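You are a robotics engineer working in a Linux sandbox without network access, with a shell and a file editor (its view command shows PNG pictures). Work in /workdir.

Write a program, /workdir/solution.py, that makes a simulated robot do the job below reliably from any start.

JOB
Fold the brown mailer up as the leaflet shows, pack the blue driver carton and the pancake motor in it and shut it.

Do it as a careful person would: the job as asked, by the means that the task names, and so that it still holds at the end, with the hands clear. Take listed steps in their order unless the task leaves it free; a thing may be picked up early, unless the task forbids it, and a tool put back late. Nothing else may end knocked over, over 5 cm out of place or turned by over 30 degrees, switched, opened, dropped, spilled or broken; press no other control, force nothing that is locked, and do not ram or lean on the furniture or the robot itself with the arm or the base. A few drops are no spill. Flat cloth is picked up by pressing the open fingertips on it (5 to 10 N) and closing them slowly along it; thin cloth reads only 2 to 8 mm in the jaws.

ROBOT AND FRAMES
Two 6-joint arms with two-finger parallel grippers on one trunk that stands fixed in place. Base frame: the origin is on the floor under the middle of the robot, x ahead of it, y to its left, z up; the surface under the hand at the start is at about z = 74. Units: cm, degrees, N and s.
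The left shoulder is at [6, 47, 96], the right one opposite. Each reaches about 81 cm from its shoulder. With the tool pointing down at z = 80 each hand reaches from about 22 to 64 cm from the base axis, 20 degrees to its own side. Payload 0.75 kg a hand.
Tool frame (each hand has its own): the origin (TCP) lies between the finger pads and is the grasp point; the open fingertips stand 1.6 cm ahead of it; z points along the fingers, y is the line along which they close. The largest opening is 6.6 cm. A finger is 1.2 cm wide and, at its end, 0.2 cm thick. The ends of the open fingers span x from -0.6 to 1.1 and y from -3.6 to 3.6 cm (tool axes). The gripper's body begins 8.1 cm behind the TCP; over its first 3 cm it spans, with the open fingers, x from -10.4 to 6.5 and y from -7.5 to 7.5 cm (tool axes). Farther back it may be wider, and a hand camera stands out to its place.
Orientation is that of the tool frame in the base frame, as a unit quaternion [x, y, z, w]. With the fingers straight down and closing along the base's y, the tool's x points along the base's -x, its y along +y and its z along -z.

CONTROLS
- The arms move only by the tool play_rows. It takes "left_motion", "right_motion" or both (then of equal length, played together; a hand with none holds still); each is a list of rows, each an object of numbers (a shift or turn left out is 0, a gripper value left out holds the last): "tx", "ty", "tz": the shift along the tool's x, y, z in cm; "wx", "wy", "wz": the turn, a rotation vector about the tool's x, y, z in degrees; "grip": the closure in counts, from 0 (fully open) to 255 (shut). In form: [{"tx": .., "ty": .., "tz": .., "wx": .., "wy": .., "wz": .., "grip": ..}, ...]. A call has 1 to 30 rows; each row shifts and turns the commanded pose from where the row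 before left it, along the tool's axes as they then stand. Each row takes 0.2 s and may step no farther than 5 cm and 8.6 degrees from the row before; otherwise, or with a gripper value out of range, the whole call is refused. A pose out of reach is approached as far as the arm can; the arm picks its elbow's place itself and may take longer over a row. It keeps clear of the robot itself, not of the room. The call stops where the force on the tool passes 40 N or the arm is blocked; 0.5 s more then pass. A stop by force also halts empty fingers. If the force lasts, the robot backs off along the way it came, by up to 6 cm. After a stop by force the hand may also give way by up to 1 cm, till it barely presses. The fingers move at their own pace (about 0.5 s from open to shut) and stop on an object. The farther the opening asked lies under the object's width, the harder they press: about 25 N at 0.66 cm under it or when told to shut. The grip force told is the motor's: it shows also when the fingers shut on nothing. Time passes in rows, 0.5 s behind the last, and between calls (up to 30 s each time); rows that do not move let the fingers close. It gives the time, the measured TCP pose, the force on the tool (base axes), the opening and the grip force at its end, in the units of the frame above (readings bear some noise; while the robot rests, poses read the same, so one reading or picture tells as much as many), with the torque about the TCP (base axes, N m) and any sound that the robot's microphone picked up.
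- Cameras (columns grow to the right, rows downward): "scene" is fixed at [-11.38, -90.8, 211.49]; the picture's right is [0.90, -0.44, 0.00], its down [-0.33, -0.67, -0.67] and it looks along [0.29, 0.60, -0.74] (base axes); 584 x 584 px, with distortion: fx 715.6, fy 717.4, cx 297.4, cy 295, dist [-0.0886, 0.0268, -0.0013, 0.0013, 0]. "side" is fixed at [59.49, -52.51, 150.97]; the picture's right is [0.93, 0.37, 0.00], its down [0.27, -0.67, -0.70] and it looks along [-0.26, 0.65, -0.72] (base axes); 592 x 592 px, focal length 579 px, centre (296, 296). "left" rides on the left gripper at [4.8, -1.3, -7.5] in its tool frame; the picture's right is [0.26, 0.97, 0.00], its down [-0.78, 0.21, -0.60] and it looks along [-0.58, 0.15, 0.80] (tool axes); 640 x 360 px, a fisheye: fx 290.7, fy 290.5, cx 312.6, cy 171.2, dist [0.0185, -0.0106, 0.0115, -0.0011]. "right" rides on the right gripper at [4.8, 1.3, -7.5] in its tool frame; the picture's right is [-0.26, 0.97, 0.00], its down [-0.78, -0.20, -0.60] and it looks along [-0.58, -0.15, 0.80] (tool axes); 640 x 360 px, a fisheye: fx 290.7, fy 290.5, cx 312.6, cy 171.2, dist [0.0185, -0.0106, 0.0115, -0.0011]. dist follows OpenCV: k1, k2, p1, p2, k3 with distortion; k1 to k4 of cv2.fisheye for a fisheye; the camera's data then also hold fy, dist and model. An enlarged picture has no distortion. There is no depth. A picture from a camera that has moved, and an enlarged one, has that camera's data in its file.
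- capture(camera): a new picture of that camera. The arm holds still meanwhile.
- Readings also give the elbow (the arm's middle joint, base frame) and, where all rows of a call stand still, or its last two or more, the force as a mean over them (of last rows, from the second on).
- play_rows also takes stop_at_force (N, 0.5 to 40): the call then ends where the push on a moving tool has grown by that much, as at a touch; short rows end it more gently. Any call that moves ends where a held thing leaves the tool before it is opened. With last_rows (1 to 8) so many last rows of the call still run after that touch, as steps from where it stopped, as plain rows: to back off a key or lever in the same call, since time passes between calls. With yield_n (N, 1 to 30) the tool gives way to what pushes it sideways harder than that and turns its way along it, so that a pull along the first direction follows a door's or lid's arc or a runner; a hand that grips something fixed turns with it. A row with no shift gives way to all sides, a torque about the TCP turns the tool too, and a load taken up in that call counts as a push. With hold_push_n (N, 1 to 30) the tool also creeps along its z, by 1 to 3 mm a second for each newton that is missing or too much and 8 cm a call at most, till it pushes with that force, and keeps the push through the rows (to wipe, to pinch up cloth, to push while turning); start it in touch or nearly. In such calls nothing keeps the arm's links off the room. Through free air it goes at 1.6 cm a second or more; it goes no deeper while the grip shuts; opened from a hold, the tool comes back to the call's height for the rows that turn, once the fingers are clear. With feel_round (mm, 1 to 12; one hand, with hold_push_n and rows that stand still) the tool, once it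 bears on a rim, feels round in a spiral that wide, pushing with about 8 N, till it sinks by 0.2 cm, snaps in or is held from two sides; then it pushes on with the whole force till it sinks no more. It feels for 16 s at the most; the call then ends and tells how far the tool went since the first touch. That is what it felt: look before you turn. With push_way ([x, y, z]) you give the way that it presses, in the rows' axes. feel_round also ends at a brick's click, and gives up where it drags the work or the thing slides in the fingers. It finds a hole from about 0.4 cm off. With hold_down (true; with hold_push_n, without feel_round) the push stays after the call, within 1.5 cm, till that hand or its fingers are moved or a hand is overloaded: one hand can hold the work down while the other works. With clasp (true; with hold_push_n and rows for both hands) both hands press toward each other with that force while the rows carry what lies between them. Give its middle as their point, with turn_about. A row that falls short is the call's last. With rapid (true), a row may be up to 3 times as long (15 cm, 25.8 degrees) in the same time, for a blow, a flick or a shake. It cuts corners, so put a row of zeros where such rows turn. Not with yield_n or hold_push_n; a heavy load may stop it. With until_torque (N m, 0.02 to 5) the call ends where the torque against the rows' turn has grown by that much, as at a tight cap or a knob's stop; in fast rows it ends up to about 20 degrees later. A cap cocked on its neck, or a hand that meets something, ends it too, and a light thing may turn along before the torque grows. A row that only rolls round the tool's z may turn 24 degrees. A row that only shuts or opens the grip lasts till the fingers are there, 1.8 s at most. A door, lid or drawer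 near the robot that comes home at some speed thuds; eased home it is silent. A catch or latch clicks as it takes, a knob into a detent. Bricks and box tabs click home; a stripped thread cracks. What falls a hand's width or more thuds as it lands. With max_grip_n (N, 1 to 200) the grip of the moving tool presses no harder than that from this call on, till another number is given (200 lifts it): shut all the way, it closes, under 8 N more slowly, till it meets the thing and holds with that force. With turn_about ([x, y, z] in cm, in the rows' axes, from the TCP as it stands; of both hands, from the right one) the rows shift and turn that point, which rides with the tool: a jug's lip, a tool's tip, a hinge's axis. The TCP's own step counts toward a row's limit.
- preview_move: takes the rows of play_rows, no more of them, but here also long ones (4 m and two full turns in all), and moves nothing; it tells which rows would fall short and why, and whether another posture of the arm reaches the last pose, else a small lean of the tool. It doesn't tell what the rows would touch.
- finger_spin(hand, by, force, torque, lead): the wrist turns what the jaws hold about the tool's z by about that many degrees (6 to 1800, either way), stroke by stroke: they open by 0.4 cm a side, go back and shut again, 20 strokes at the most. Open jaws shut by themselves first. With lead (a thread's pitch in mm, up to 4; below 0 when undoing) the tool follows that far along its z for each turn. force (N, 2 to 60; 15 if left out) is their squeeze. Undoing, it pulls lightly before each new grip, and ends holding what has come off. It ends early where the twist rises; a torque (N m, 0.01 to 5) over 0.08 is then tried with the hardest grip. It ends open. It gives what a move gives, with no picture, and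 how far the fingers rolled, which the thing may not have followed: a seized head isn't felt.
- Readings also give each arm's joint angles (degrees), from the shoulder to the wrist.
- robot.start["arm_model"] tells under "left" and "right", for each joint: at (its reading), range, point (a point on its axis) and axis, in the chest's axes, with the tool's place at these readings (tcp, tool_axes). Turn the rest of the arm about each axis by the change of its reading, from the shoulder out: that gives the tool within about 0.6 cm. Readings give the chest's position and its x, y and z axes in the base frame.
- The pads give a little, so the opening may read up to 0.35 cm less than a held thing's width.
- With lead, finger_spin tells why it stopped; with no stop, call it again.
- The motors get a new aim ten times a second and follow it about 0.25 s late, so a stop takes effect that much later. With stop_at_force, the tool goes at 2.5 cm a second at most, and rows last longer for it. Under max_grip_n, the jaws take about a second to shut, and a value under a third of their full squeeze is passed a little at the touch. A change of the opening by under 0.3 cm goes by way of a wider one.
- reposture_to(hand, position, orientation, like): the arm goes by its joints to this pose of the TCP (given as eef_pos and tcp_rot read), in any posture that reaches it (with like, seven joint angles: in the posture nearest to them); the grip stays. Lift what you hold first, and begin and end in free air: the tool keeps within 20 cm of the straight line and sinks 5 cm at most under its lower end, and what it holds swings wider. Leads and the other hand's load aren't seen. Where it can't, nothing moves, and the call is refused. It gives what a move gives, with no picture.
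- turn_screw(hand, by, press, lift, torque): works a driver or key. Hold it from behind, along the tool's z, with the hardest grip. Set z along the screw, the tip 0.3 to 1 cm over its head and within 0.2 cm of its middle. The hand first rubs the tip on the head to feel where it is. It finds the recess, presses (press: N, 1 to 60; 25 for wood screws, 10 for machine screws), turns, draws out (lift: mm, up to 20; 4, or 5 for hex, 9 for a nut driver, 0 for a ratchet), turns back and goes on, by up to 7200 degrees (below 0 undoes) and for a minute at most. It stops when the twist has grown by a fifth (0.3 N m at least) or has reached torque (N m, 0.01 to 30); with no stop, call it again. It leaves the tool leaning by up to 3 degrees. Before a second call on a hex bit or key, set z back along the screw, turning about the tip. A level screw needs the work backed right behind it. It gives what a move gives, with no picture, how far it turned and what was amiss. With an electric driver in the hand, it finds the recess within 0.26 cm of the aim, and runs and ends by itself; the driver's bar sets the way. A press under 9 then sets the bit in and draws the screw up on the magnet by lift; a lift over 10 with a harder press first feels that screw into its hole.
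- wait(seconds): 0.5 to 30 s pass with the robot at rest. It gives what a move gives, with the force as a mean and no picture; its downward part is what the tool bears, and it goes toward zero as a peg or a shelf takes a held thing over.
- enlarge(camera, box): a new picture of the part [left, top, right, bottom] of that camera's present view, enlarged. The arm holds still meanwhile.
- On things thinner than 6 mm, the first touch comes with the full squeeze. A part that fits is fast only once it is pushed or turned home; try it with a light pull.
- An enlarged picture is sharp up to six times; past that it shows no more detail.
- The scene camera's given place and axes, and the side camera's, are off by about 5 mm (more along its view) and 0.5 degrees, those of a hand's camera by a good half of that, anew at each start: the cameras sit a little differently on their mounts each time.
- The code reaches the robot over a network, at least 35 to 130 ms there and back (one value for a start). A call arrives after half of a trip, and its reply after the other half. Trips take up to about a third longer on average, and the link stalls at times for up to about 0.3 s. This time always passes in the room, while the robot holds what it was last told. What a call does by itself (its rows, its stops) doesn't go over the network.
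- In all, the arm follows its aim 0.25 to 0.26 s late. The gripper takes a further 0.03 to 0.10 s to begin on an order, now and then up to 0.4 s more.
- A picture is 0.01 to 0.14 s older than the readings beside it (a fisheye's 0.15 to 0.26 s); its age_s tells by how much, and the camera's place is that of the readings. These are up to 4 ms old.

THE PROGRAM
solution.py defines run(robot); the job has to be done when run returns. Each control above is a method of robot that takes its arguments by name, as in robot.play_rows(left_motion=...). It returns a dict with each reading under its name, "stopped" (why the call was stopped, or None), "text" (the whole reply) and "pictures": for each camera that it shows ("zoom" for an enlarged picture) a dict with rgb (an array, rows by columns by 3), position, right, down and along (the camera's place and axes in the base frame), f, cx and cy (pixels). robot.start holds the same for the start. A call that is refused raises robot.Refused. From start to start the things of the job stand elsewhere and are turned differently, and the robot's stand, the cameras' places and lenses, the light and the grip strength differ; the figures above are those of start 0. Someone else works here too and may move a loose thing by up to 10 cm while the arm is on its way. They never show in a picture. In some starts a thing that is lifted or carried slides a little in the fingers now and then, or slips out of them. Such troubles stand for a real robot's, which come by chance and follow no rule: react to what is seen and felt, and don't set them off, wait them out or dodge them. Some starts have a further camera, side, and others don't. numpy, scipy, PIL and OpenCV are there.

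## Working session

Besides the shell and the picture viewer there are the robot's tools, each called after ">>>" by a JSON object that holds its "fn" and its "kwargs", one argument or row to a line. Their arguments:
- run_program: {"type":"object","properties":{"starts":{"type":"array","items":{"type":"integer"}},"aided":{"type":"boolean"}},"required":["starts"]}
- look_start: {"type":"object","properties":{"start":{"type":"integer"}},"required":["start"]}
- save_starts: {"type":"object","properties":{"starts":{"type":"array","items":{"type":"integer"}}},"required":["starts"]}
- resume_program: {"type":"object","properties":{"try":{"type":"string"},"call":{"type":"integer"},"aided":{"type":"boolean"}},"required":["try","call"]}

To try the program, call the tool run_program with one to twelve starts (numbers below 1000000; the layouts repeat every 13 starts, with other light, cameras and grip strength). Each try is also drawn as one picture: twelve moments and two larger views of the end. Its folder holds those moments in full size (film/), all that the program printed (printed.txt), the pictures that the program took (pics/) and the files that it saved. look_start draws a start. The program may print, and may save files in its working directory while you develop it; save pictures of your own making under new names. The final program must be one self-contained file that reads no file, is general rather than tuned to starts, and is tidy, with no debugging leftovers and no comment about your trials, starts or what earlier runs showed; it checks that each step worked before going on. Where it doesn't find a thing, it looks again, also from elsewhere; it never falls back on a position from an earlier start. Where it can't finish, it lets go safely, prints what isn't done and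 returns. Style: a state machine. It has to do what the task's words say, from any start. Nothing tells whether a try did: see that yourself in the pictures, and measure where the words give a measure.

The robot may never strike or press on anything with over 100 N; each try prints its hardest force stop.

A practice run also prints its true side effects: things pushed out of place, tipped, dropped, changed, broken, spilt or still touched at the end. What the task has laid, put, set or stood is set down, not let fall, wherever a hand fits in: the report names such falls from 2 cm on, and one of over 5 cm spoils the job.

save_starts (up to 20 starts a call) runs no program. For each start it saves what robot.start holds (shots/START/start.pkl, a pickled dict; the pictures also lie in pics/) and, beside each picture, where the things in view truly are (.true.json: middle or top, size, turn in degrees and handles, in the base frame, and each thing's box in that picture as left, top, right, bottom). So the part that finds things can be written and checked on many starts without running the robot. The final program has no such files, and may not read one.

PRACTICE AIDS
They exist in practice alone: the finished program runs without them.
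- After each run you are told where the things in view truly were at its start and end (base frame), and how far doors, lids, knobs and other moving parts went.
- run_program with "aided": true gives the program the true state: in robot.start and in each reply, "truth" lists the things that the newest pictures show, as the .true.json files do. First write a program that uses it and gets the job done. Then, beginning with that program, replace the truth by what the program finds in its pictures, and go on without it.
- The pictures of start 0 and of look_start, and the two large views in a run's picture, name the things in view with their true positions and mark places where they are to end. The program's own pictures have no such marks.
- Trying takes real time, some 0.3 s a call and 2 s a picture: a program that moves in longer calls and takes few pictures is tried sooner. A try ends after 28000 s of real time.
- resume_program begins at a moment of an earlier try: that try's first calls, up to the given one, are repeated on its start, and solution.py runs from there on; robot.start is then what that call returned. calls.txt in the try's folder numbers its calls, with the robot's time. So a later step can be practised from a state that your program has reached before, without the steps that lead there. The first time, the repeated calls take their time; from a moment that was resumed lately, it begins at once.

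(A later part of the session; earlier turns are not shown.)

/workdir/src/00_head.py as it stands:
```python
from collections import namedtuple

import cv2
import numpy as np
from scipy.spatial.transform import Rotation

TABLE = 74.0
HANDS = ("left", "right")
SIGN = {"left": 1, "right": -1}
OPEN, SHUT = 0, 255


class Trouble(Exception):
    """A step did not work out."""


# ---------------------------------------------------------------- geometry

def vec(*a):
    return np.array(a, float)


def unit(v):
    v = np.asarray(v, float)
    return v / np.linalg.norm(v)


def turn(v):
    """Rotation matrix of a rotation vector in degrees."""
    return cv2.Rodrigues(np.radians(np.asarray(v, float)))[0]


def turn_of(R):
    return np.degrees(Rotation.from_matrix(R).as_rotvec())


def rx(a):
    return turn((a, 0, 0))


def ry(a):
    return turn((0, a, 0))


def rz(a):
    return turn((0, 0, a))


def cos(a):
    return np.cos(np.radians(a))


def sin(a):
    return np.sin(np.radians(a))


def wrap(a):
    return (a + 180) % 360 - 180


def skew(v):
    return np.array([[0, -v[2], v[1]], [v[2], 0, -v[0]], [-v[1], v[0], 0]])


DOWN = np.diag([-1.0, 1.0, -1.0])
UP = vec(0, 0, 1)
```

```bash
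cd /workdir && cat src/20_mailer.py dev/dbg.py dev/mock.py dev/b.sh dev/o.sh dev/proj.py dev/calfix.py
```

```text
# ---------------------------------------------------------------- the mailer
# Its own axes: u runs from the front wall to the lid, v to the left, z up from the table.

CARD = 0.3
Panel = namedtuple("Panel", "parent pivot axis outline")


def cut_blank():
    panels = {}

    def add(name, parent, pivot, axis, outline):
        panels[name] = Panel(parent, vec(*pivot, 0), vec(*axis, 0), np.array(outline, float))

    def both_halves(half):
        return half + [(u, -v) for u, v in half[::-1] if v]

    add("floor", None, (0, 0), (0, 0), both_halves([(-5.9, 9.83), (5.9, 9.83)]))
    add("front", "floor", (-5.9, 0), (0, 1), both_halves([(-5.9, 9.48), (-12.19, 9.48), (-12.19, 1.05), (-11.45, 0.74), (-11.14, 0)]))
    add("back", "floor", (5.9, 0), (0, -1), both_halves([(5.9, 9.48), (12.23, 9.48)]))
    add("lid", "back", (12.23, 0), (0, -1), both_halves([(12.23, 8.72), (23.65, 8.72)]))
    add("tuck", "lid", (23.65, 0), (0, -1), both_halves([(23.65, 8.27), (27.4, 8.27), (28.4, 8.0), (29.1, 7.3), (29.38, 6.3)]))
    ear = [(6.23, 9.48), (12.03, 9.48), (11.82, 12.55), (10.4, 15.08), (6.65, 15.08), (6.23, 14.62)]
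    inner = [(5.68, 16.82), (5.35, 23.0), (4.28, 23.0), (4.1, 23.33), (2.2, 23.33), (2.03, 23.0)]
    wing = [(12.48, 8.72), (23.07, 8.72), (21.15, 14.15), (17.35, 14.15), (15.4, 12.9), (13.8, 11.5), (12.8, 10.05)]
    for side, m in SIGN.items():
        for name, parent, v, outline in (
                ("front ear", "front", 9.48, [(-u, v) for u, v in ear]),
                ("back ear", "back", 9.48, ear),
                ("outer", "floor", 9.83, [(-6.05, 9.83), (6.05, 9.83), (6.05, 16.14), (-6.05, 16.14)]),
                ("top", side + " outer", 16.14, [(-5.68, 16.14), (5.68, 16.14), (5.68, 16.82), (-5.68, 16.82)]),
                ("inner", side + " top", 16.82, inner + [(-u, v) for u, v in inner[::-1]]),
                ("wing", "lid", 8.72, wing)):
            add(side + " " + name, parent, (0, m * v), (m, 0), [(u, m * w) for u, w in outline])
    return panels


PANELS = cut_blank()
HINGES = list(PANELS)[1:]


class Mailer:
    """The mailer's place on the table and the angles of its creases (0 is flat)."""

    def __init__(self, x, y, yaw, angles=None):
        self.place = vec(x, y, yaw)
        self.angles = {**dict.fromkeys(HINGES, 0.0), **(angles or {})}

    def copy(self, **angles):
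        return Mailer(*self.place, {**self.angles, **angles})

    @property
    def axes(self):
        return rz(self.place[2])

    def point(self, u, v, z):
        return vec(*self.place[:2], TABLE) + self.axes @ vec(u, v, z)

    def frames(self):
        """For each panel the turn and shift that take it from the flat blank to where it is."""
        frames = {"floor": (self.axes, self.point(0, 0, CARD / 2))}
        for name in HINGES:
            panel = PANELS[name]
            R, t = frames[panel.parent]
            Q = turn(panel.axis * self.angles[name])
            frames[name] = R @ Q, t + R @ (panel.pivot - Q @ panel.pivot)
        return frames


import pickle, time, builtins
np.set_printoptions(precision=2,suppress=True,linewidth=200)
_out=open('out.txt','w')
def print(*a):
    _out.write(' '.join(map(str,a))+'\n'); _out.flush()
LONG={'front wall':'front','back wall':'back','lid':'lid','tuck flap':'tuck'}
for s_ in HANDS:
    for a_,b_ in (('front ear','front ear'),('back ear','back ear'),('outer wall','outer'),('wall top','top'),('inner wall','inner'),('lid wing','wing')): LONG[s_+' '+a_]=s_+' '+b_
SHORT={n:(n[0].upper()+''.join(w[0] for w in n.split()[1:]) if n not in('lid','tuck') else n) for n in HINGES}
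class DRig(Rig):
    def __init__(s,robot):
        Rig.__init__(s,robot); s.T={}; s.n=0; s.A={}
        s.cams={c:{k:v for k,v in p.items() if k!='rgb'} for c,p in robot.start.get('pictures',{}).items()}
        s.note(robot.start)
    def note(s,r):
        s.fresh={t['name'].replace('brown mailer ',''):t for t in r.get('truth',[])}; s.T.update(s.fresh); s.t=r.get('time_s',getattr(s,'t',0))
        s.A.update({LONG[n]:t['now'] for n,t in s.fresh.items() if 'now' in t})
    def call(s,name,**k):
        r=Rig.call(s,name,**k); s.n+=1; s.note(r)
        if r['stopped']: print('STOP',s.n,r['stopped'][:110])
        for l in r['text'].split('\n'):
            if 'sound' in l or 'click' in l or 'thud' in l or 'short' in l or 'heard' in l: print('   NOTE',s.n,l[:200])
        return r
    def angles(s):
        m=s.T.get('brown mailer')
        if not m: return ''
        return f"box {m['centre']} {m['yaw']+90} t{m['tilt']} "+' '.join(f"{SHORT[LONG[n]]}={t['now']:.0f}" for n,t in sorted(s.fresh.items()) if 'now' in t and abs(t['now'])>=1.5)
    def show(s,tag,hs=HANDS,ang=False):
        print(f'[{s.n} {s.t:.0f}s] {tag}',*[f'| {h[0]} e={s.arms[h].pose[0]-s.arms[h].goal[0]} F={s.arms[h].force.round().astype(int)}' for h in hs],'| '+s.angles() if ang else '')
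    def zoom(s,P,half,cam='scene'):
        c=s.cams[cam]; u,v=project(c,P); k=half*c['f']/np.linalg.norm(P-c['position'])
        return s.call('enlarge',camera=cam,box=[int(max(0,u-k)),int(max(0,v-k)),int(min(583,u+k)),int(min(583,v+k))])
    def true_box(s):
        m=s.T['brown mailer']; return Mailer(*m['centre'][:2],m['yaw']+90,s.A)
"""Dry run of solution.py on an ideal robot: joint limits, singularity, table, stand, hand-to-hand and panel clearance."""
import sys,os,builtins
os.chdir('/tmp')
exec(open('/workdir/solution.py').read())
from scipy.spatial import cKDTree
def boxpts(x,y,z,st=.7):
    g=[np.linspace(a,b,max(2,int(abs(b-a)/st)+1)) for a,b in (x,y,z)]; P=np.stack(np.meshgrid(*g),-1).reshape(-1,3)
    k=np.zeros(len(P),bool)
    for i,(a,b) in enumerate((x,y,z)): k|=(P[:,i]==a)|(P[:,i]==b)
    return P[k]
def finger(gap,sg):
    P=[]
    for z in np.linspace(1.6,-7.2,19):
        x0=np.interp(-z,[-1.6,5.3,6,7.2],[-.12,-2.9,-2.1,-2.1]);x1=np.interp(-z,[-1.6,4.7,6,7.2],[.9,2.9,2.1,2.1])
        y0=np.interp(-z,[-1.6,6,7.2],[0,.7,.7]);y1=np.interp(-z,[-1.6,3.5,5.5,7.2],[.15,2.4,2.7,2.7])
        P+=[(x,sg*(gap/2+y),z) for x in np.linspace(x0,x1,5) for y in (y0,y1)]
    return np.array(P)
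def parts(h,q,gap):
    p,R,ax,pt=links(h,q); m=-SIGN[h]
    F=np.vstack([finger(gap,1),finger(gap,-1)])
    L=dict(tips=F[F[:,2]>-2.5],fingers=F[F[:,2]<=-2.5],rail=np.vstack([boxpts((-2.1,2.1),(-7.5,7.5),(-10,-7.2)),boxpts((-3.7,3.1),(-4,4),(-10.7,-9.5))]),
      eye=boxpts((2,6.5),(m*1.3-1,m*1.3+1),(-9.4,-7.2)),d405=np.vstack([boxpts((-10.4,-6.3),(-2.6,2.6),(-13.5,-9.2)),boxpts((-6.3,-2),(-1.5,1.5),(-13.4,-11))]),wrist=boxpts((-3,3),(-3,3),(-22,-10.7),1))
    L={k:v@R.T+p for k,v in L.items()}
    d=unit(pt[3]-pt[2]); e=ax[4]; f=np.cross(d,e)
    L['fore']=boxpts((-2.5,2.5),(-3,3),(0,30),1.5)@np.array([f,e,d])+pt[2]
    return L
def panel_dist(P,box):
    out={}
    for n,(R,t) in box.frames().items():
        Q=(P-t)@R; o=PANELS[n].outline; a,b=o,np.roll(o,-1,0); x,y=Q[:,0,None],Q[:,1,None]
        ins=(((a[:,1]>y)!=(b[:,1]>y))&(x<(b[:,0]-a[:,0])*(y-a[:,1])/(b[:,1]-a[:,1]+1e-12)+a[:,0])).sum(1)%2==1
        e=b-a; s=np.clip(((Q[:,None,:2]-a)*e).sum(2)/(e*e).sum(1),0,1); d2=np.linalg.norm(Q[:,None,:2]-a-s[...,None]*e,axis=2).min(1)*~ins
        out[n]=np.hypot(d2,np.maximum(0,np.abs(Q[:,2])-.15)).min()
    return out
class Mock:
    class Refused(Exception): pass
    def __init__(s):
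        s.q={'left':vec(16,9.4,79.6,0,91.9,16),'right':vec(30,20,79.6,0,80,30)}; s.gap={h:6.6 for h in HANDS}; s.t=0; s.job=None; s.start=s.reply(); s.n=0
    def reply(s):
        r=dict(stopped=None,text='',time_s=s.t,pictures={})
        for h in HANDS:
            p,R=forward(h,s.q[h]); r.update({h+'_eef_pos':p,h+'_tcp_rot':Rotation.from_matrix(R).as_quat(),h+'_joint angles':np.insert(s.q[h],2,0),h+'_finger_gap':s.gap[h],h+'_wrist_force':[0,0,0]})
        return r
    def wait(s,seconds): s.t+=seconds; s.n+=1; return s.reply()
    def play_rows(s,left_motion=None,right_motion=None,**k):
        s.n+=1; M={h:m for h,m in zip(HANDS,(left_motion,right_motion)) if m}; W={}
        def low(key,v,lim):
            if v<lim: W[key]=min(W.get(key,99),v)
        for i in range(len(next(iter(M.values())))):
            for h,m in M.items():
                r=m[i]; p,R=forward(h,s.q[h]); p,R=p+R@vec(r['tx'],r['ty'],r['tz']),R@turn((r['wx'],r['wy'],r['wz']))
                q=inverse(h,p,R,s.q[h]); low(h[0]+' -jointstep',-np.abs(q-s.q[h]).max(),-13); s.q[h]=q
                if 'grip' in r: s.gap[h]=6.6*(1-r['grip']/255)
                low(h[0]+' q5',abs(q[4]),16); low(h[0]+' reach',60.6-np.linalg.norm(p-20*R[:,2]-shoulder(h)),2.5)
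                for j in range(6): low(f'{h[0]} limit{j+1}',min(q[j]-LIMITS[0,j],LIMITS[1,j]-q[j]),4)
            if i%2 and i<len(next(iter(M.values())))-1: continue
            P={h:parts(h,s.q[h],s.gap[h]) for h in HANDS}
            for h in M:
                for n,X in P[h].items():
                    if n!='tips': low(f'{h[0]} {n}-table',X[:,2].min()-74,1)
                    low(f'{h[0]} {n}-stand',np.hypot(np.maximum(0,X[:,0]-17),np.maximum(0,X[:,2]-81)).min(),1.2)
                    if s.job and s.job.box and n!='tips' and X[:,2].min()<100:
                        for pn,d in panel_dist(X,s.job.box).items():
                            if pn not in s.job.moving: low(f'{h[0]} {n}-{pn}',d,.7)
            A,B=[np.vstack(list(P[h].values())) for h in HANDS]; low('hands',cKDTree(A).query(B,distance_upper_bound=3)[0].min(),2)
        s.t+=.2*(i+1)+.7
        import traceback; fr=[f for f in traceback.extract_stack() if f.name not in('call','move','play_rows','go','<module>','run','transit')][-2:]
        if W or '-v' in sys.argv: builtins.print(s.n,'/'.join(f'{f.name}:{f.lineno}' for f in fr),*[s.q[h].round().astype(int) for h in M],'; '.join(f'{k} {v:.1f}' for k,v in W.items()))
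        return s.reply()
Arm.trail=lambda s,q: np.zeros((6,11)); SOFTNESS=0; MOCK=True
r=Mock(); run(r); builtins.print('time',round(r.t),'calls',r.n)
#!/bin/bash
cd /workdir; cat src/00_head.py src/10_arm.py dev/proj.py dev/calfix.py dev/dbg.py "$@" > solution.py
#!/bin/bash
cd /workdir; d=$(ls -d runs/* | tail -1); cat $d/out.txt; tail -5 $d/printed.txt; python3 dev/m.py - "${1:--}" ${2:-400}; date +%T
def project(p, P):
    P=np.asarray(P,float); d=P-np.asarray(p['position'])
    x=d@np.asarray(p['right']); y=d@np.asarray(p['down']); z=d@np.asarray(p['along'])
    m=p.get('model')
    if m=='fisheye':
        r=np.hypot(x,y)+1e-12; th=np.arctan2(r,z); k=p['dist']; t2=th*th
        td=th*(1+t2*(k[0]+t2*(k[1]+t2*(k[2]+t2*k[3]))))
        a=x/r*td; b=y/r*td
    else:
        a=x/z; b=y/z
        if m=='radial':
            k1,k2,p1,p2,k3=p['dist']; r2=a*a+b*b; g=1+r2*(k1+r2*(k2+r2*k3))
            a,b=a*g+2*p1*a*b+p2*(r2+2*a*a), b*g+p1*(r2+2*b*b)+2*p2*a*b
    return np.stack([p['f']*a+p['cx'], p.get('fy',p['f'])*b+p['cy']],-1)
CALFIX={(6, 'left'): [-0.258, -0.896, -0.244, 1.313, -0.475, 2.464, 0.042, 0.162, -0.064, -0.069, 0.184, -0.028, 0.039, -0.046, 0.048, -0.236, 0.149, 0.138, 0.253, 0.815, 0.007], (6, 'right'): [-1.458, -0.498, -0.79, 4.721, -0.98, 0.6, 0.293, -0.015, -0.629, 0.061, -0.204, -0.005, 0.023, 0.095, 0.155, -0.572, -0.372, -0.101, 0.307, 0.491, -0.041], (7, 'left'): [0.718, -0.491, -0.011, -1.62, 1.362, 1.109, -0.201, -0.004, -0.263, -0.201, 0.037, -0.017, 0.021, 0.008, -0.005, 0.631, -0.174, -0.009, 0.119, 0.33, -0.02], (7, 'right'): [0.543, -0.284, 0.596, -2.086, -0.334, 0.301, 0.043, 0.244, -0.415, -0.151, 0.101, 0.009, 0.027, 0.009, -0.128, 0.079, 0.315, 0.005, -0.395, -0.412, 0.015]}
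```

View /workdir/pics/leaf.png

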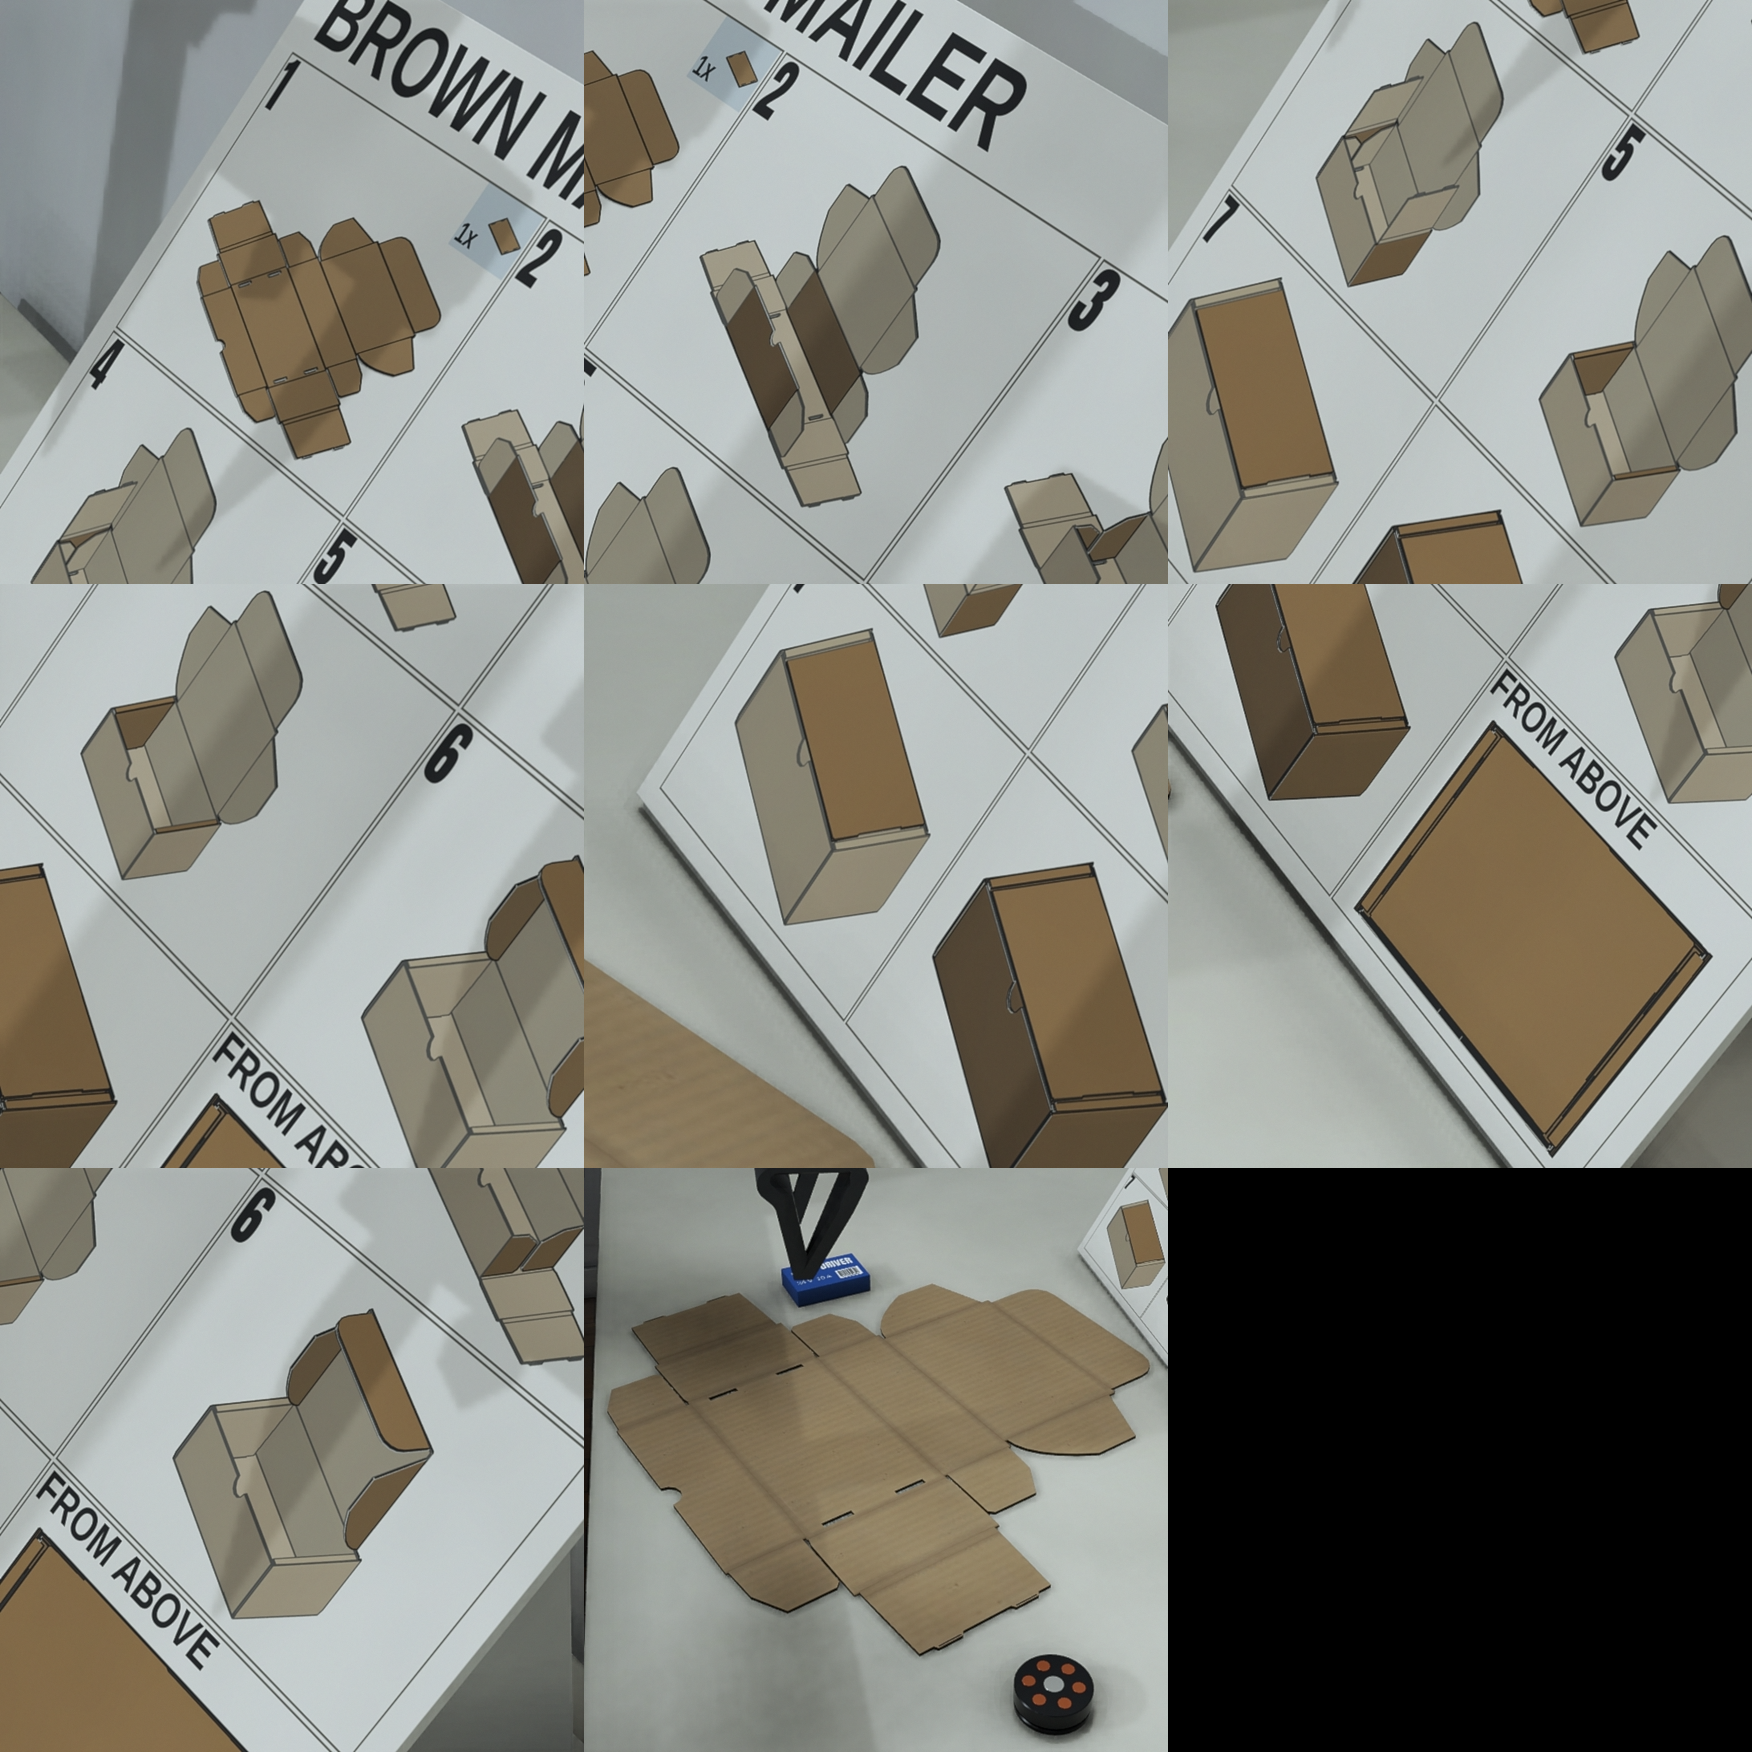

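```bash
cd /workdir && for f in e6 e7 e9 e10; do echo "--- $f"; cat dev/$f.py; done; echo; cat dev/L2.py dev/m.py; cat dev/t1.py dev/t3.py dev/e3.py
```

```text
--- e6
def run(robot):
    g=DRig(robot,7); c,B=g.box(); W=lambda *p: c+B@vec(*p); g.warm()
    L=g.arms['left']; U=8.6
    g.go(right=(vec(30,-25,92),DOWN,0),free=True)
    tipB=lambda gap: vec(0,-gap/2,1.6)
    def P(a,v,z,gap=6.6,*grip): return at(W(U,v,z),B@rx(a)@DOWN,tipB(gap),*grip)
    g.go(left=P(-2,8.9,5,6.6,0),free=True); g.go(left=P(-2,8.9,1),free=True); g.show('near',('left',))
    g.go(left=P(-2,8.9,-.2),v=.4); g.zoom('scene',W(8,12,2),7,'down',('left',))
    g.go(left=P(-2,8.9,-.2,6.6,255),max_grip_n=5,rest=6); print(L.gap); g.zoom('scene',W(8,12,2),7,'shut',('left',))
    last=-2
    for a in (8,20,35,50):
        g.go(left=[P(t,8.9,-.2,L.gap) for t in np.linspace(last,a,5)[1:]],v=.3); last=a; print(L.gap); g.zoom('scene',W(8,12,2),7,f'lean {a}',('left',))
    g.go(left=P(last,8.9,.2,L.gap,0),rest=3); g.zoom('scene',W(8,12,2),7,'open',('left',))
    g.go(left=P(last,7,4)); g.zoom('scene',W(8,12,2),7,'away',('left',))
    g.call('wait',seconds=10); g.look('10 s')
--- e7
def run(robot):
    g=DRig(robot,7); c,B=g.box(); W=lambda *p: c+B@vec(*p); g.warm()
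    L=g.arms['left']; U=8.6; l=('left',)
    g.go(right=(vec(30,-25,92),DOWN,0),free=True)
    tipB=lambda gap: vec(.4,-gap/2,1.6)
    def P(a,v,z,gap=6.6,*grip): return at(W(U,v,z),B@rx(a)@DOWN,tipB(gap),*grip)
    def Q(a,v,z,gap=6.6,*grip): return at(W(U,v,z),B@rx(a)@DOWN,tipB(-gap),*grip)
    g.go(left=P(-2,8.9,5,6.6,0),free=True); g.go(left=P(-2,8.9,1),free=True)
    g.go(left=P(-2,8.9,-.2),v=.4)
    g.go(left=P(-2,8.9,-.2,6.6,255),max_grip_n=5,rest=6); gap=L.gap
    g.go(left=[P(t,8.9,-.2,gap) for t in np.linspace(-2,22,8)[1:]],v=.3); g.look('lean',hs=l)
    g.go(left=P(22,8.9,.3,gap,0),rest=3)
    g.go(left=[P(22,8.9,3,gap),Q(-50,17,3)],free=True,max_grip_n=200); g.look('away',hs=l)
    c,B=g.box(); Rr=rz(-25)@rx(25)@DOWN
    g.go(right=[at(W(2,-5,6),Rr,TIP,255),at(W(2,-5,1),Rr,TIP)],free=True); g.go(right=at(W(2,-5,-.6),Rr,TIP),v=.5); g.look('hold'); c,B=g.box()
    g.go(left=Q(-50,16,.55),free=True); g.go(left=Q(-50,14.3,.45),v=.4); g.look('under',hs=l)
    def arc(th,r=4.3,off=.2,gap=6.6,*grip):
        lean=max(-50,th-125)
        return Q(lean,9.48+r*cos(th)+off*sin(th),.15+r*sin(th)-off*cos(th),gap,*grip)
    now=8; gap=6.6
    for th in (30,45,70,90,110,130,150):
        g.go(left=[arc(t,gap=gap) for t in np.linspace(now,th,8)],v=1); g.look(f'at {th}',hs=l)
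        c,B=g.box()
        now=max(8,th-55)
        g.go(left=[arc(t,gap=gap) for t in np.linspace(th,now,6)],v=1); g.look(f'back to {now}',hs=l)
        c,B=g.box()
        if th==90: gap=0; g.go(left=[arc(now,6,3,6.6),arc(now,5,2,0,255)],rest=3)
    g.call('wait',seconds=20); g.look('20 s')
--- e9
def run(robot):
    g=DRig(robot,7); c,B=vec(30.7,9.6,74),rz(9.2); W=lambda *p: c+B@vec(*p)
    L=g.arms['left']; U=8.6; l=('left',)
    tipB=lambda gap: vec(.4,-gap/2,1.6)
    def Q(a,v,z,gap=6.6,*grip): return at(W(U,v,z),B@rx(a)@DOWN,tipB(-gap),*grip)
    def arc(th,r=4.3,off=.2,gap=0,*grip):
        lean=min(25,max(-45,th-125))
        return Q(lean,9.48+r*cos(th)+off*sin(th),.15+r*sin(th)-off*cos(th),gap,*grip)
    def ear(tag):
        g.call('capture',camera='scene'); print(round(g.t,1),tag,g.T['left back ear']['now'],g.T['brown mailer']['centre'])
    g.go(left=[arc(t,gap=6.6) for t in np.linspace(10,90,8)],v=1); g.go(left=[arc(60,gap=6.6),Q(-45,20,3,6.6)]); g.go(left=Q(-45,19,3,0,255),rest=3,free=True); ear('start')
    now=30
    for th,dwell,back in ((110,0,40),(130,0,45),(130,3,50),(150,0,55),(168,0,65),(168,3,70),(168,20,75)):
        g.go(left=[arc(t) for t in np.linspace(now,th,8)],v=1)
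        if dwell: g.call('wait',seconds=dwell)
        ear(f'at {th} dwell {dwell}'); now=back
        g.go(left=[arc(t) for t in np.linspace(th,now,6)],v=1); ear('  back')
        if dwell>=20: g.call('wait',seconds=20); ear('  20 s later')
    g.go(left=[arc(70,8,0,0),arc(110,8,0,0),arc(155,7,0,0),arc(155,4.5,0,0)],v=1.5); now=150
    for th in (70,45,20):
        g.go(left=[Q(10,9.48+4.6*cos(t)-.3*sin(t),.15+4.6*sin(t)+.3*cos(t),0) for t in np.linspace(now,th,8)],v=1); ear('opened')
        now=140
        g.go(left=[Q(10,9.48+4.6*cos(t)-.3*sin(t),.15+4.6*sin(t)+.3*cos(t),0) for t in np.linspace(th,now,8)],v=1); ear('  back')
--- e10
def run(robot):
    g=DRig(robot,7); c,B=g.box(); W=lambda *p: c+B@vec(*p); D=[]
    call0=g.call
    def call(name,**k):
        r=call0(name,**k)
        if name=='play_rows':
            for h,a in g.arms.items(): D.append((h,a.q.copy(),inverse(h,*a.command,a.q),a.force.copy(),vec(*r[h+'_torque']),g.n))
        return r
    g.call=call
    g.warm()
    T=vec(.4,0,1.6)
    for lean,pitch,v in ((0,0,13),(25,0,13),(10,25,13)):
        R={h:B@rx(-SIGN[h]*lean)@ry(-pitch)@DOWN for h in HANDS}
        P=lambda z,du=0,dv=0:{h:at(W(du,SIGN[h]*(v+dv),z),R[h],T) for h in HANDS}
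        g.go(**P(3),free=True); g.go(**P(.8),free=True)
        for z in (-.1,-.5):
            g.go(**P(z),v=.4,rest=2); g.show(f'{lean} {pitch} z{z}')
        for dv in (.5,-.5): g.go(**P(-.5,0,dv),v=.4,rest=2); g.show(f'dv {dv}')
        g.go(**P(3),free=True); g.look('up'); c,B=g.box()
    R={h:rx(-SIGN[h]*10)@DOWN for h in HANDS}
    P=lambda c,yaw,z:{h:at(c+rz(yaw)@vec(0,SIGN[h]*13,z),rz(yaw)@R[h],T) for h in HANDS}
    yaw=g.T['brown mailer']['yaw']+90
    g.go(**P(c,yaw,.8),free=True); g.go(**P(c,yaw,-.1),v=.4); g.look('down')
    g.go(**P(vec(33,6,74),-10,-.1),v=.6,rest=2); g.look('dragged')
    g.go(**P(vec(33,6,74),-10,3),free=True); g.look('up')
    pickle.dump(D,open('k.pkl','wb'))

exec(open('/workdir/src/00_head.py').read()+open('/workdir/src/10_arm.py').read())
np.set_printoptions(precision=2,suppress=True,linewidth=200)
def at(P,R,tip,*g): return (np.asarray(P,float)-R@tip,R,*g)
TIP=vec(0,0,1.6)
import sys,glob
from PIL import Image, ImageDraw
run=sorted(glob.glob('/workdir/runs/*'))[-1] if sys.argv[1]=='-' else glob.glob(f'/workdir/runs/{sys.argv[1]}*')[0]
fs=[f for f in sorted(glob.glob(run+'/pics/*.png')) if not f.split('/')[-1].startswith('000')]
if len(sys.argv)>2 and sys.argv[2]!='-': fs=eval('fs['+sys.argv[2]+']')
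S=int(sys.argv[3]) if len(sys.argv)>3 else 400
C=min(len(fs),max(1,1600//S)); W=Image.new('RGB',(C*S,((len(fs)-1)//C+1)*S))
for i,f in enumerate(fs):
    im=Image.open(f).convert('RGB'); im.thumbnail((S,S)); ImageDraw.Draw(im).text((3,3),f.split('/')[-1][:-4],fill=(255,0,0)); W.paste(im,((i%C)*S,(i//C)*S))
W.save('/workdir/pics/a.png'); print(run,len(fs))
import sys; sys.path.insert(0,'/workdir/dev')
exec(open('/workdir/dev/lib1.py').read()+open('/workdir/dev/kin.py').read()+open('/workdir/dev/model.py').read())
from PIL import Image
def bil(im,q): return cv2.remap(im,q[...,0].astype(np.float32),q[...,1].astype(np.float32),cv2.INTER_LINEAR,borderValue=0)
def fitcam(pic,M,about):
    rgb=pic['rgb'].astype(np.float32); br=(rgb[...,0]-rgb[...,2])/(rgb[...,0]+rgb[...,2]+25)
    lum=rgb.mean(2); tb=np.median(br[(lum>np.percentile(lum,80))&(br<.17)])
    f=np.clip((br-tb-.03)/.14,0,1).astype(np.float32)
    dark=cv2.dilate(cv2.morphologyEx(((lum<75)&(f<.5)).astype(np.uint8),cv2.MORPH_OPEN,np.ones((7,7))),np.ones((7,7))).astype(np.float32)
    F=M.frames(); P=[];T=[];N=[]
    for n,(R,t) in F.items():
        r=RIMS[n]; r=r[r[:,6]==0]
        if not len(r): continue
        free=np.ones(len(r),bool)
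        for k in PANELS: free&=~inside(PANELS[k]['out'],r[:,:2]+.5*r[:,4:6])
        r=r[free]; z=np.zeros((len(r),1))
        P.append(np.c_[r[:,:2],z+CARD/2]@R.T+t);T.append(np.c_[r[:,2:4],z]@R.T);N.append(np.c_[r[:,4:6],z]@R.T)
    P,T,N=map(np.vstack,(P,T,N)); d=np.zeros(6); H,W=f.shape
    for rad in (30,30,20,14,10,6,4,3,3):
        c=moved(pic,d,about); q=project(c,P); t=project(c,P+.05*T)-q; n=np.c_[t[:,1],-t[:,0]]; n/=np.linalg.norm(n,axis=1)[:,None]
        n*=np.sign(((project(c,P+.05*N)-q)*n).sum(1))[:,None]
        k=np.arange(-rad-3,rad+3.1,.5); Q=q[:,None]+n[:,None]*k[None,:,None]; pr=bil(f,Q); dk=bil(dark,Q)
        g=np.array([pr[:,i-4:i].mean(1)-pr[:,i+1:i+5].mean(1) for i in range(6,len(k)-6)]).T*(dk[:,6:-6]<.5); kk=k[6:-6]
        j=(g*(1-.3*np.abs(kk)/rad)).argmax(1); gm=g[np.arange(len(j)),j]; wg=np.clip(g-.7*gm[:,None],0,None)*(np.abs(kk-kk[j][:,None])<2.5); e=(wg*kk).sum(1)/(wg.sum(1)+1e-9)
        ok=(gm>.35)&(q[:,0]>5)&(q[:,0]<W-5)&(q[:,1]>5)&(q[:,1]<H-5)
        if pic.get('model')=='fisheye': ok&=np.hypot(q[:,0]-pic['cx'],q[:,1]-pic['cy'])<305
        J=np.array([((project(moved(pic,d+.01*np.eye(6)[i],about),P)-q)*n).sum(1)/.01 for i in range(6)]).T[ok]; e=e[ok]; x=np.zeros(6); pw=np.diag(1/A(1,1,1,4,4,4)**2)
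        for it in range(5):
            sg=max(.5,rad/5); w=1/(1+((e-J@x)/sg)**2)/sg**2
            Hs=J.T@(J*w[:,None])+pw; x=np.linalg.solve(Hs,J.T@(w*e)-pw@d)
        d=d+x
    return d,ok.sum(),np.median(np.abs(e-J@x)),np.sqrt(np.diag(np.linalg.inv(Hs)))
if __name__=='__main__':
  ims=[];ALL={}
  for run,Ms in (('005_start6',[(31.0,6.8,4.2),(31.25,6.5,4.2)]),('005_start7',[(30.1,9.2,10.2),(30.2,9.0,10.2)])):
    out=pickle.load(open(f'/workdir/runs/{run}/cal.pkl','rb')); ALL[run]=out
    for o in out:
        if 'pic' not in o: continue
        M=Mailer(*Ms[o['h']!='left']); ab=o['meas'][0] if 'meas' in o else A(35,8,74)
        d,n,e,sd=fitcam(o['pic'],M,ab); o['d']=d;o['sd']=sd
        R=o['meas'][1] if 'meas' in o else np.eye(3)
        print(o['h'][:2],o.get('q',A(0)).round(),d,'tool',R.T@d[:3],(R.T@d[3:]).round(1),n,round(e,2),sd[:3].max().round(2))
        ims.append(draw(moved(o['pic'],d,ab),M)[:360,:640])
  pickle.dump(ALL,open('/workdir/dev/cal_all.pkl','wb'))
  Image.fromarray(np.vstack([np.hstack([ims[1],ims[7]]),np.hstack([ims[29],ims[41]])])).save('/workdir/pics/a.png')
exec(open('/workdir/dev/t2.py').read().split("for name,use")[0])
CAL={}
for run,out in ALL.items():
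    for h in HS:
        O=[o for o in out if o['h']==h and 'd' in o]; Tc=[o for o in out if o['h']==h and 'touch' in o]
        for o in O+Tc: o['qq']=ik(h,*o['meas'],o['q']); o['g']=grav(h,o['qq'])
        def true(x,o):
            p,R=fk(h,o['qq']+x[:6]+o['g']*A(0,x[12],x[13],x[14],x[14],0)); Q=rv(x[18:21]); return SH[h]+Q@(p-SH[h])+x[15:18],Q@R
        def low(p,R): return min((p+R@A(a,b,1.6))[2] for a in(-.6,.6) for b in(-.2,.2))
        zt=[74.3]*7 if h=='left' else [74.3,74.3,74.3,74.3,74.3,74,74] if run[-1]=='6' else [74,74.3,74.3,74.3,74.3,74,74]
        if h=='right' and run[-1]=='6': zt[6]=None
        def res(x,raw=False):
            r=[]
            for o in O:
                p,R=true(x,o); p0,R0=o['meas']
                pc=p+R@x[6:9]; Rc=R@rv(x[9:12])
                r.append(np.r_[pc-p0-o['d'][:3],rotvec(Rc@R0.T@rv(o['d'][3:]).T)])
            t=np.array([low(*true(x,o))-z for o,z in zip(Tc,zt) if z])
            if raw: return np.array(r),t
            return np.r_[(np.array(r)/A(.05,.05,.05,.12,.12,.12)).ravel(),t/.05,x[6:9]/.3,x[9:12]/.3,x[:6]/3,x[12:15]/.2,x[15:18]/.5,x[18:]/.5]
        x=least_squares(res,np.zeros(21)).x; r,t=res(x,True); print(run,h,x,'\n',np.sqrt((r**2).mean(0)),t); CAL[(int(run[-1]),h)]=x.round(3).tolist()
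open('/workdir/dev/calfix.py','w').write('CALFIX='+repr(CAL)+'\n')
def run(robot):
    g=Rig(robot); c,B=g.box()
    park={'left':(A(36,36,100),DOWN,0),'right':(A(36,-36,100),DOWN,0)}
    g.go(**park); out=[]
    for h in HS:
        m=1 if h=='left' else -1
        for (x,y,z,tilt,yaw,pitch) in [(28,14,95,0,0,0),(28,5,88,10,0,0),(28,-3,88,30,0,0),(28,20,88,30,0,0),(28,20,84,55,0,0),(30,6,84,55,0,0),(32,20,90,0,-80,0),(34,8,86,20,-80,0),(36,0,86,20,80,0),(42,10,90,20,0,-25),(26,10,88,15,0,25),(28,14,95,0,0,0)]:
            R=Rx(-m*tilt)@Ry(-pitch)@Rz(m*yaw)@DOWN
            g.go(**{h:(A(x,m*y+(4 if h=='right' else 6),z),R,0)},still=1); g.show('pose',(h,))
            r=g.call('capture',camera=h); out.append(dict(h=h,pic=r['pictures'][h],q=g.q(h),meas=g.meas(h)))
        for (x,y,tilt) in [(33,15,0),(33,5,0),(33,0,15),(33,5,30),(33,15,45),(45,15,15),(28,20,0)]:
            R=Rx(-m*tilt)@DOWN
            g.go(**{h:[at([x,m*y+(3 if h=='left' else 0),79],R,TIP,255),at([x,m*y+(3 if h=='left' else 0),75.3],R,TIP,255)]})
            g.go(**{h:at([x,m*y+(3 if h=='left' else 0),72.5],R,TIP,255)},v=.2,stop_at_force=8)
            p,Rm=g.meas(h); print('touch',h,x,y,tilt,p+Rm@TIP,g.r[h+'_wrist_force'])
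            out.append(dict(h=h,touch=p+Rm@TIP,q=g.q(h),meas=g.meas(h)))
            g.go(**{h:(p+[0,0,4],R)})
        g.go(**{h:[(p+[0,0,10],R),park[h]]})
    r=g.call('capture',camera='scene'); out.append(dict(h='scene',pic=r['pictures']['scene']))
    r=g.call('capture',camera='side'); out.append(dict(h='side',pic=r['pictures']['side']))
    pickle.dump(out,open('cal.pkl','wb')); g.save()
```

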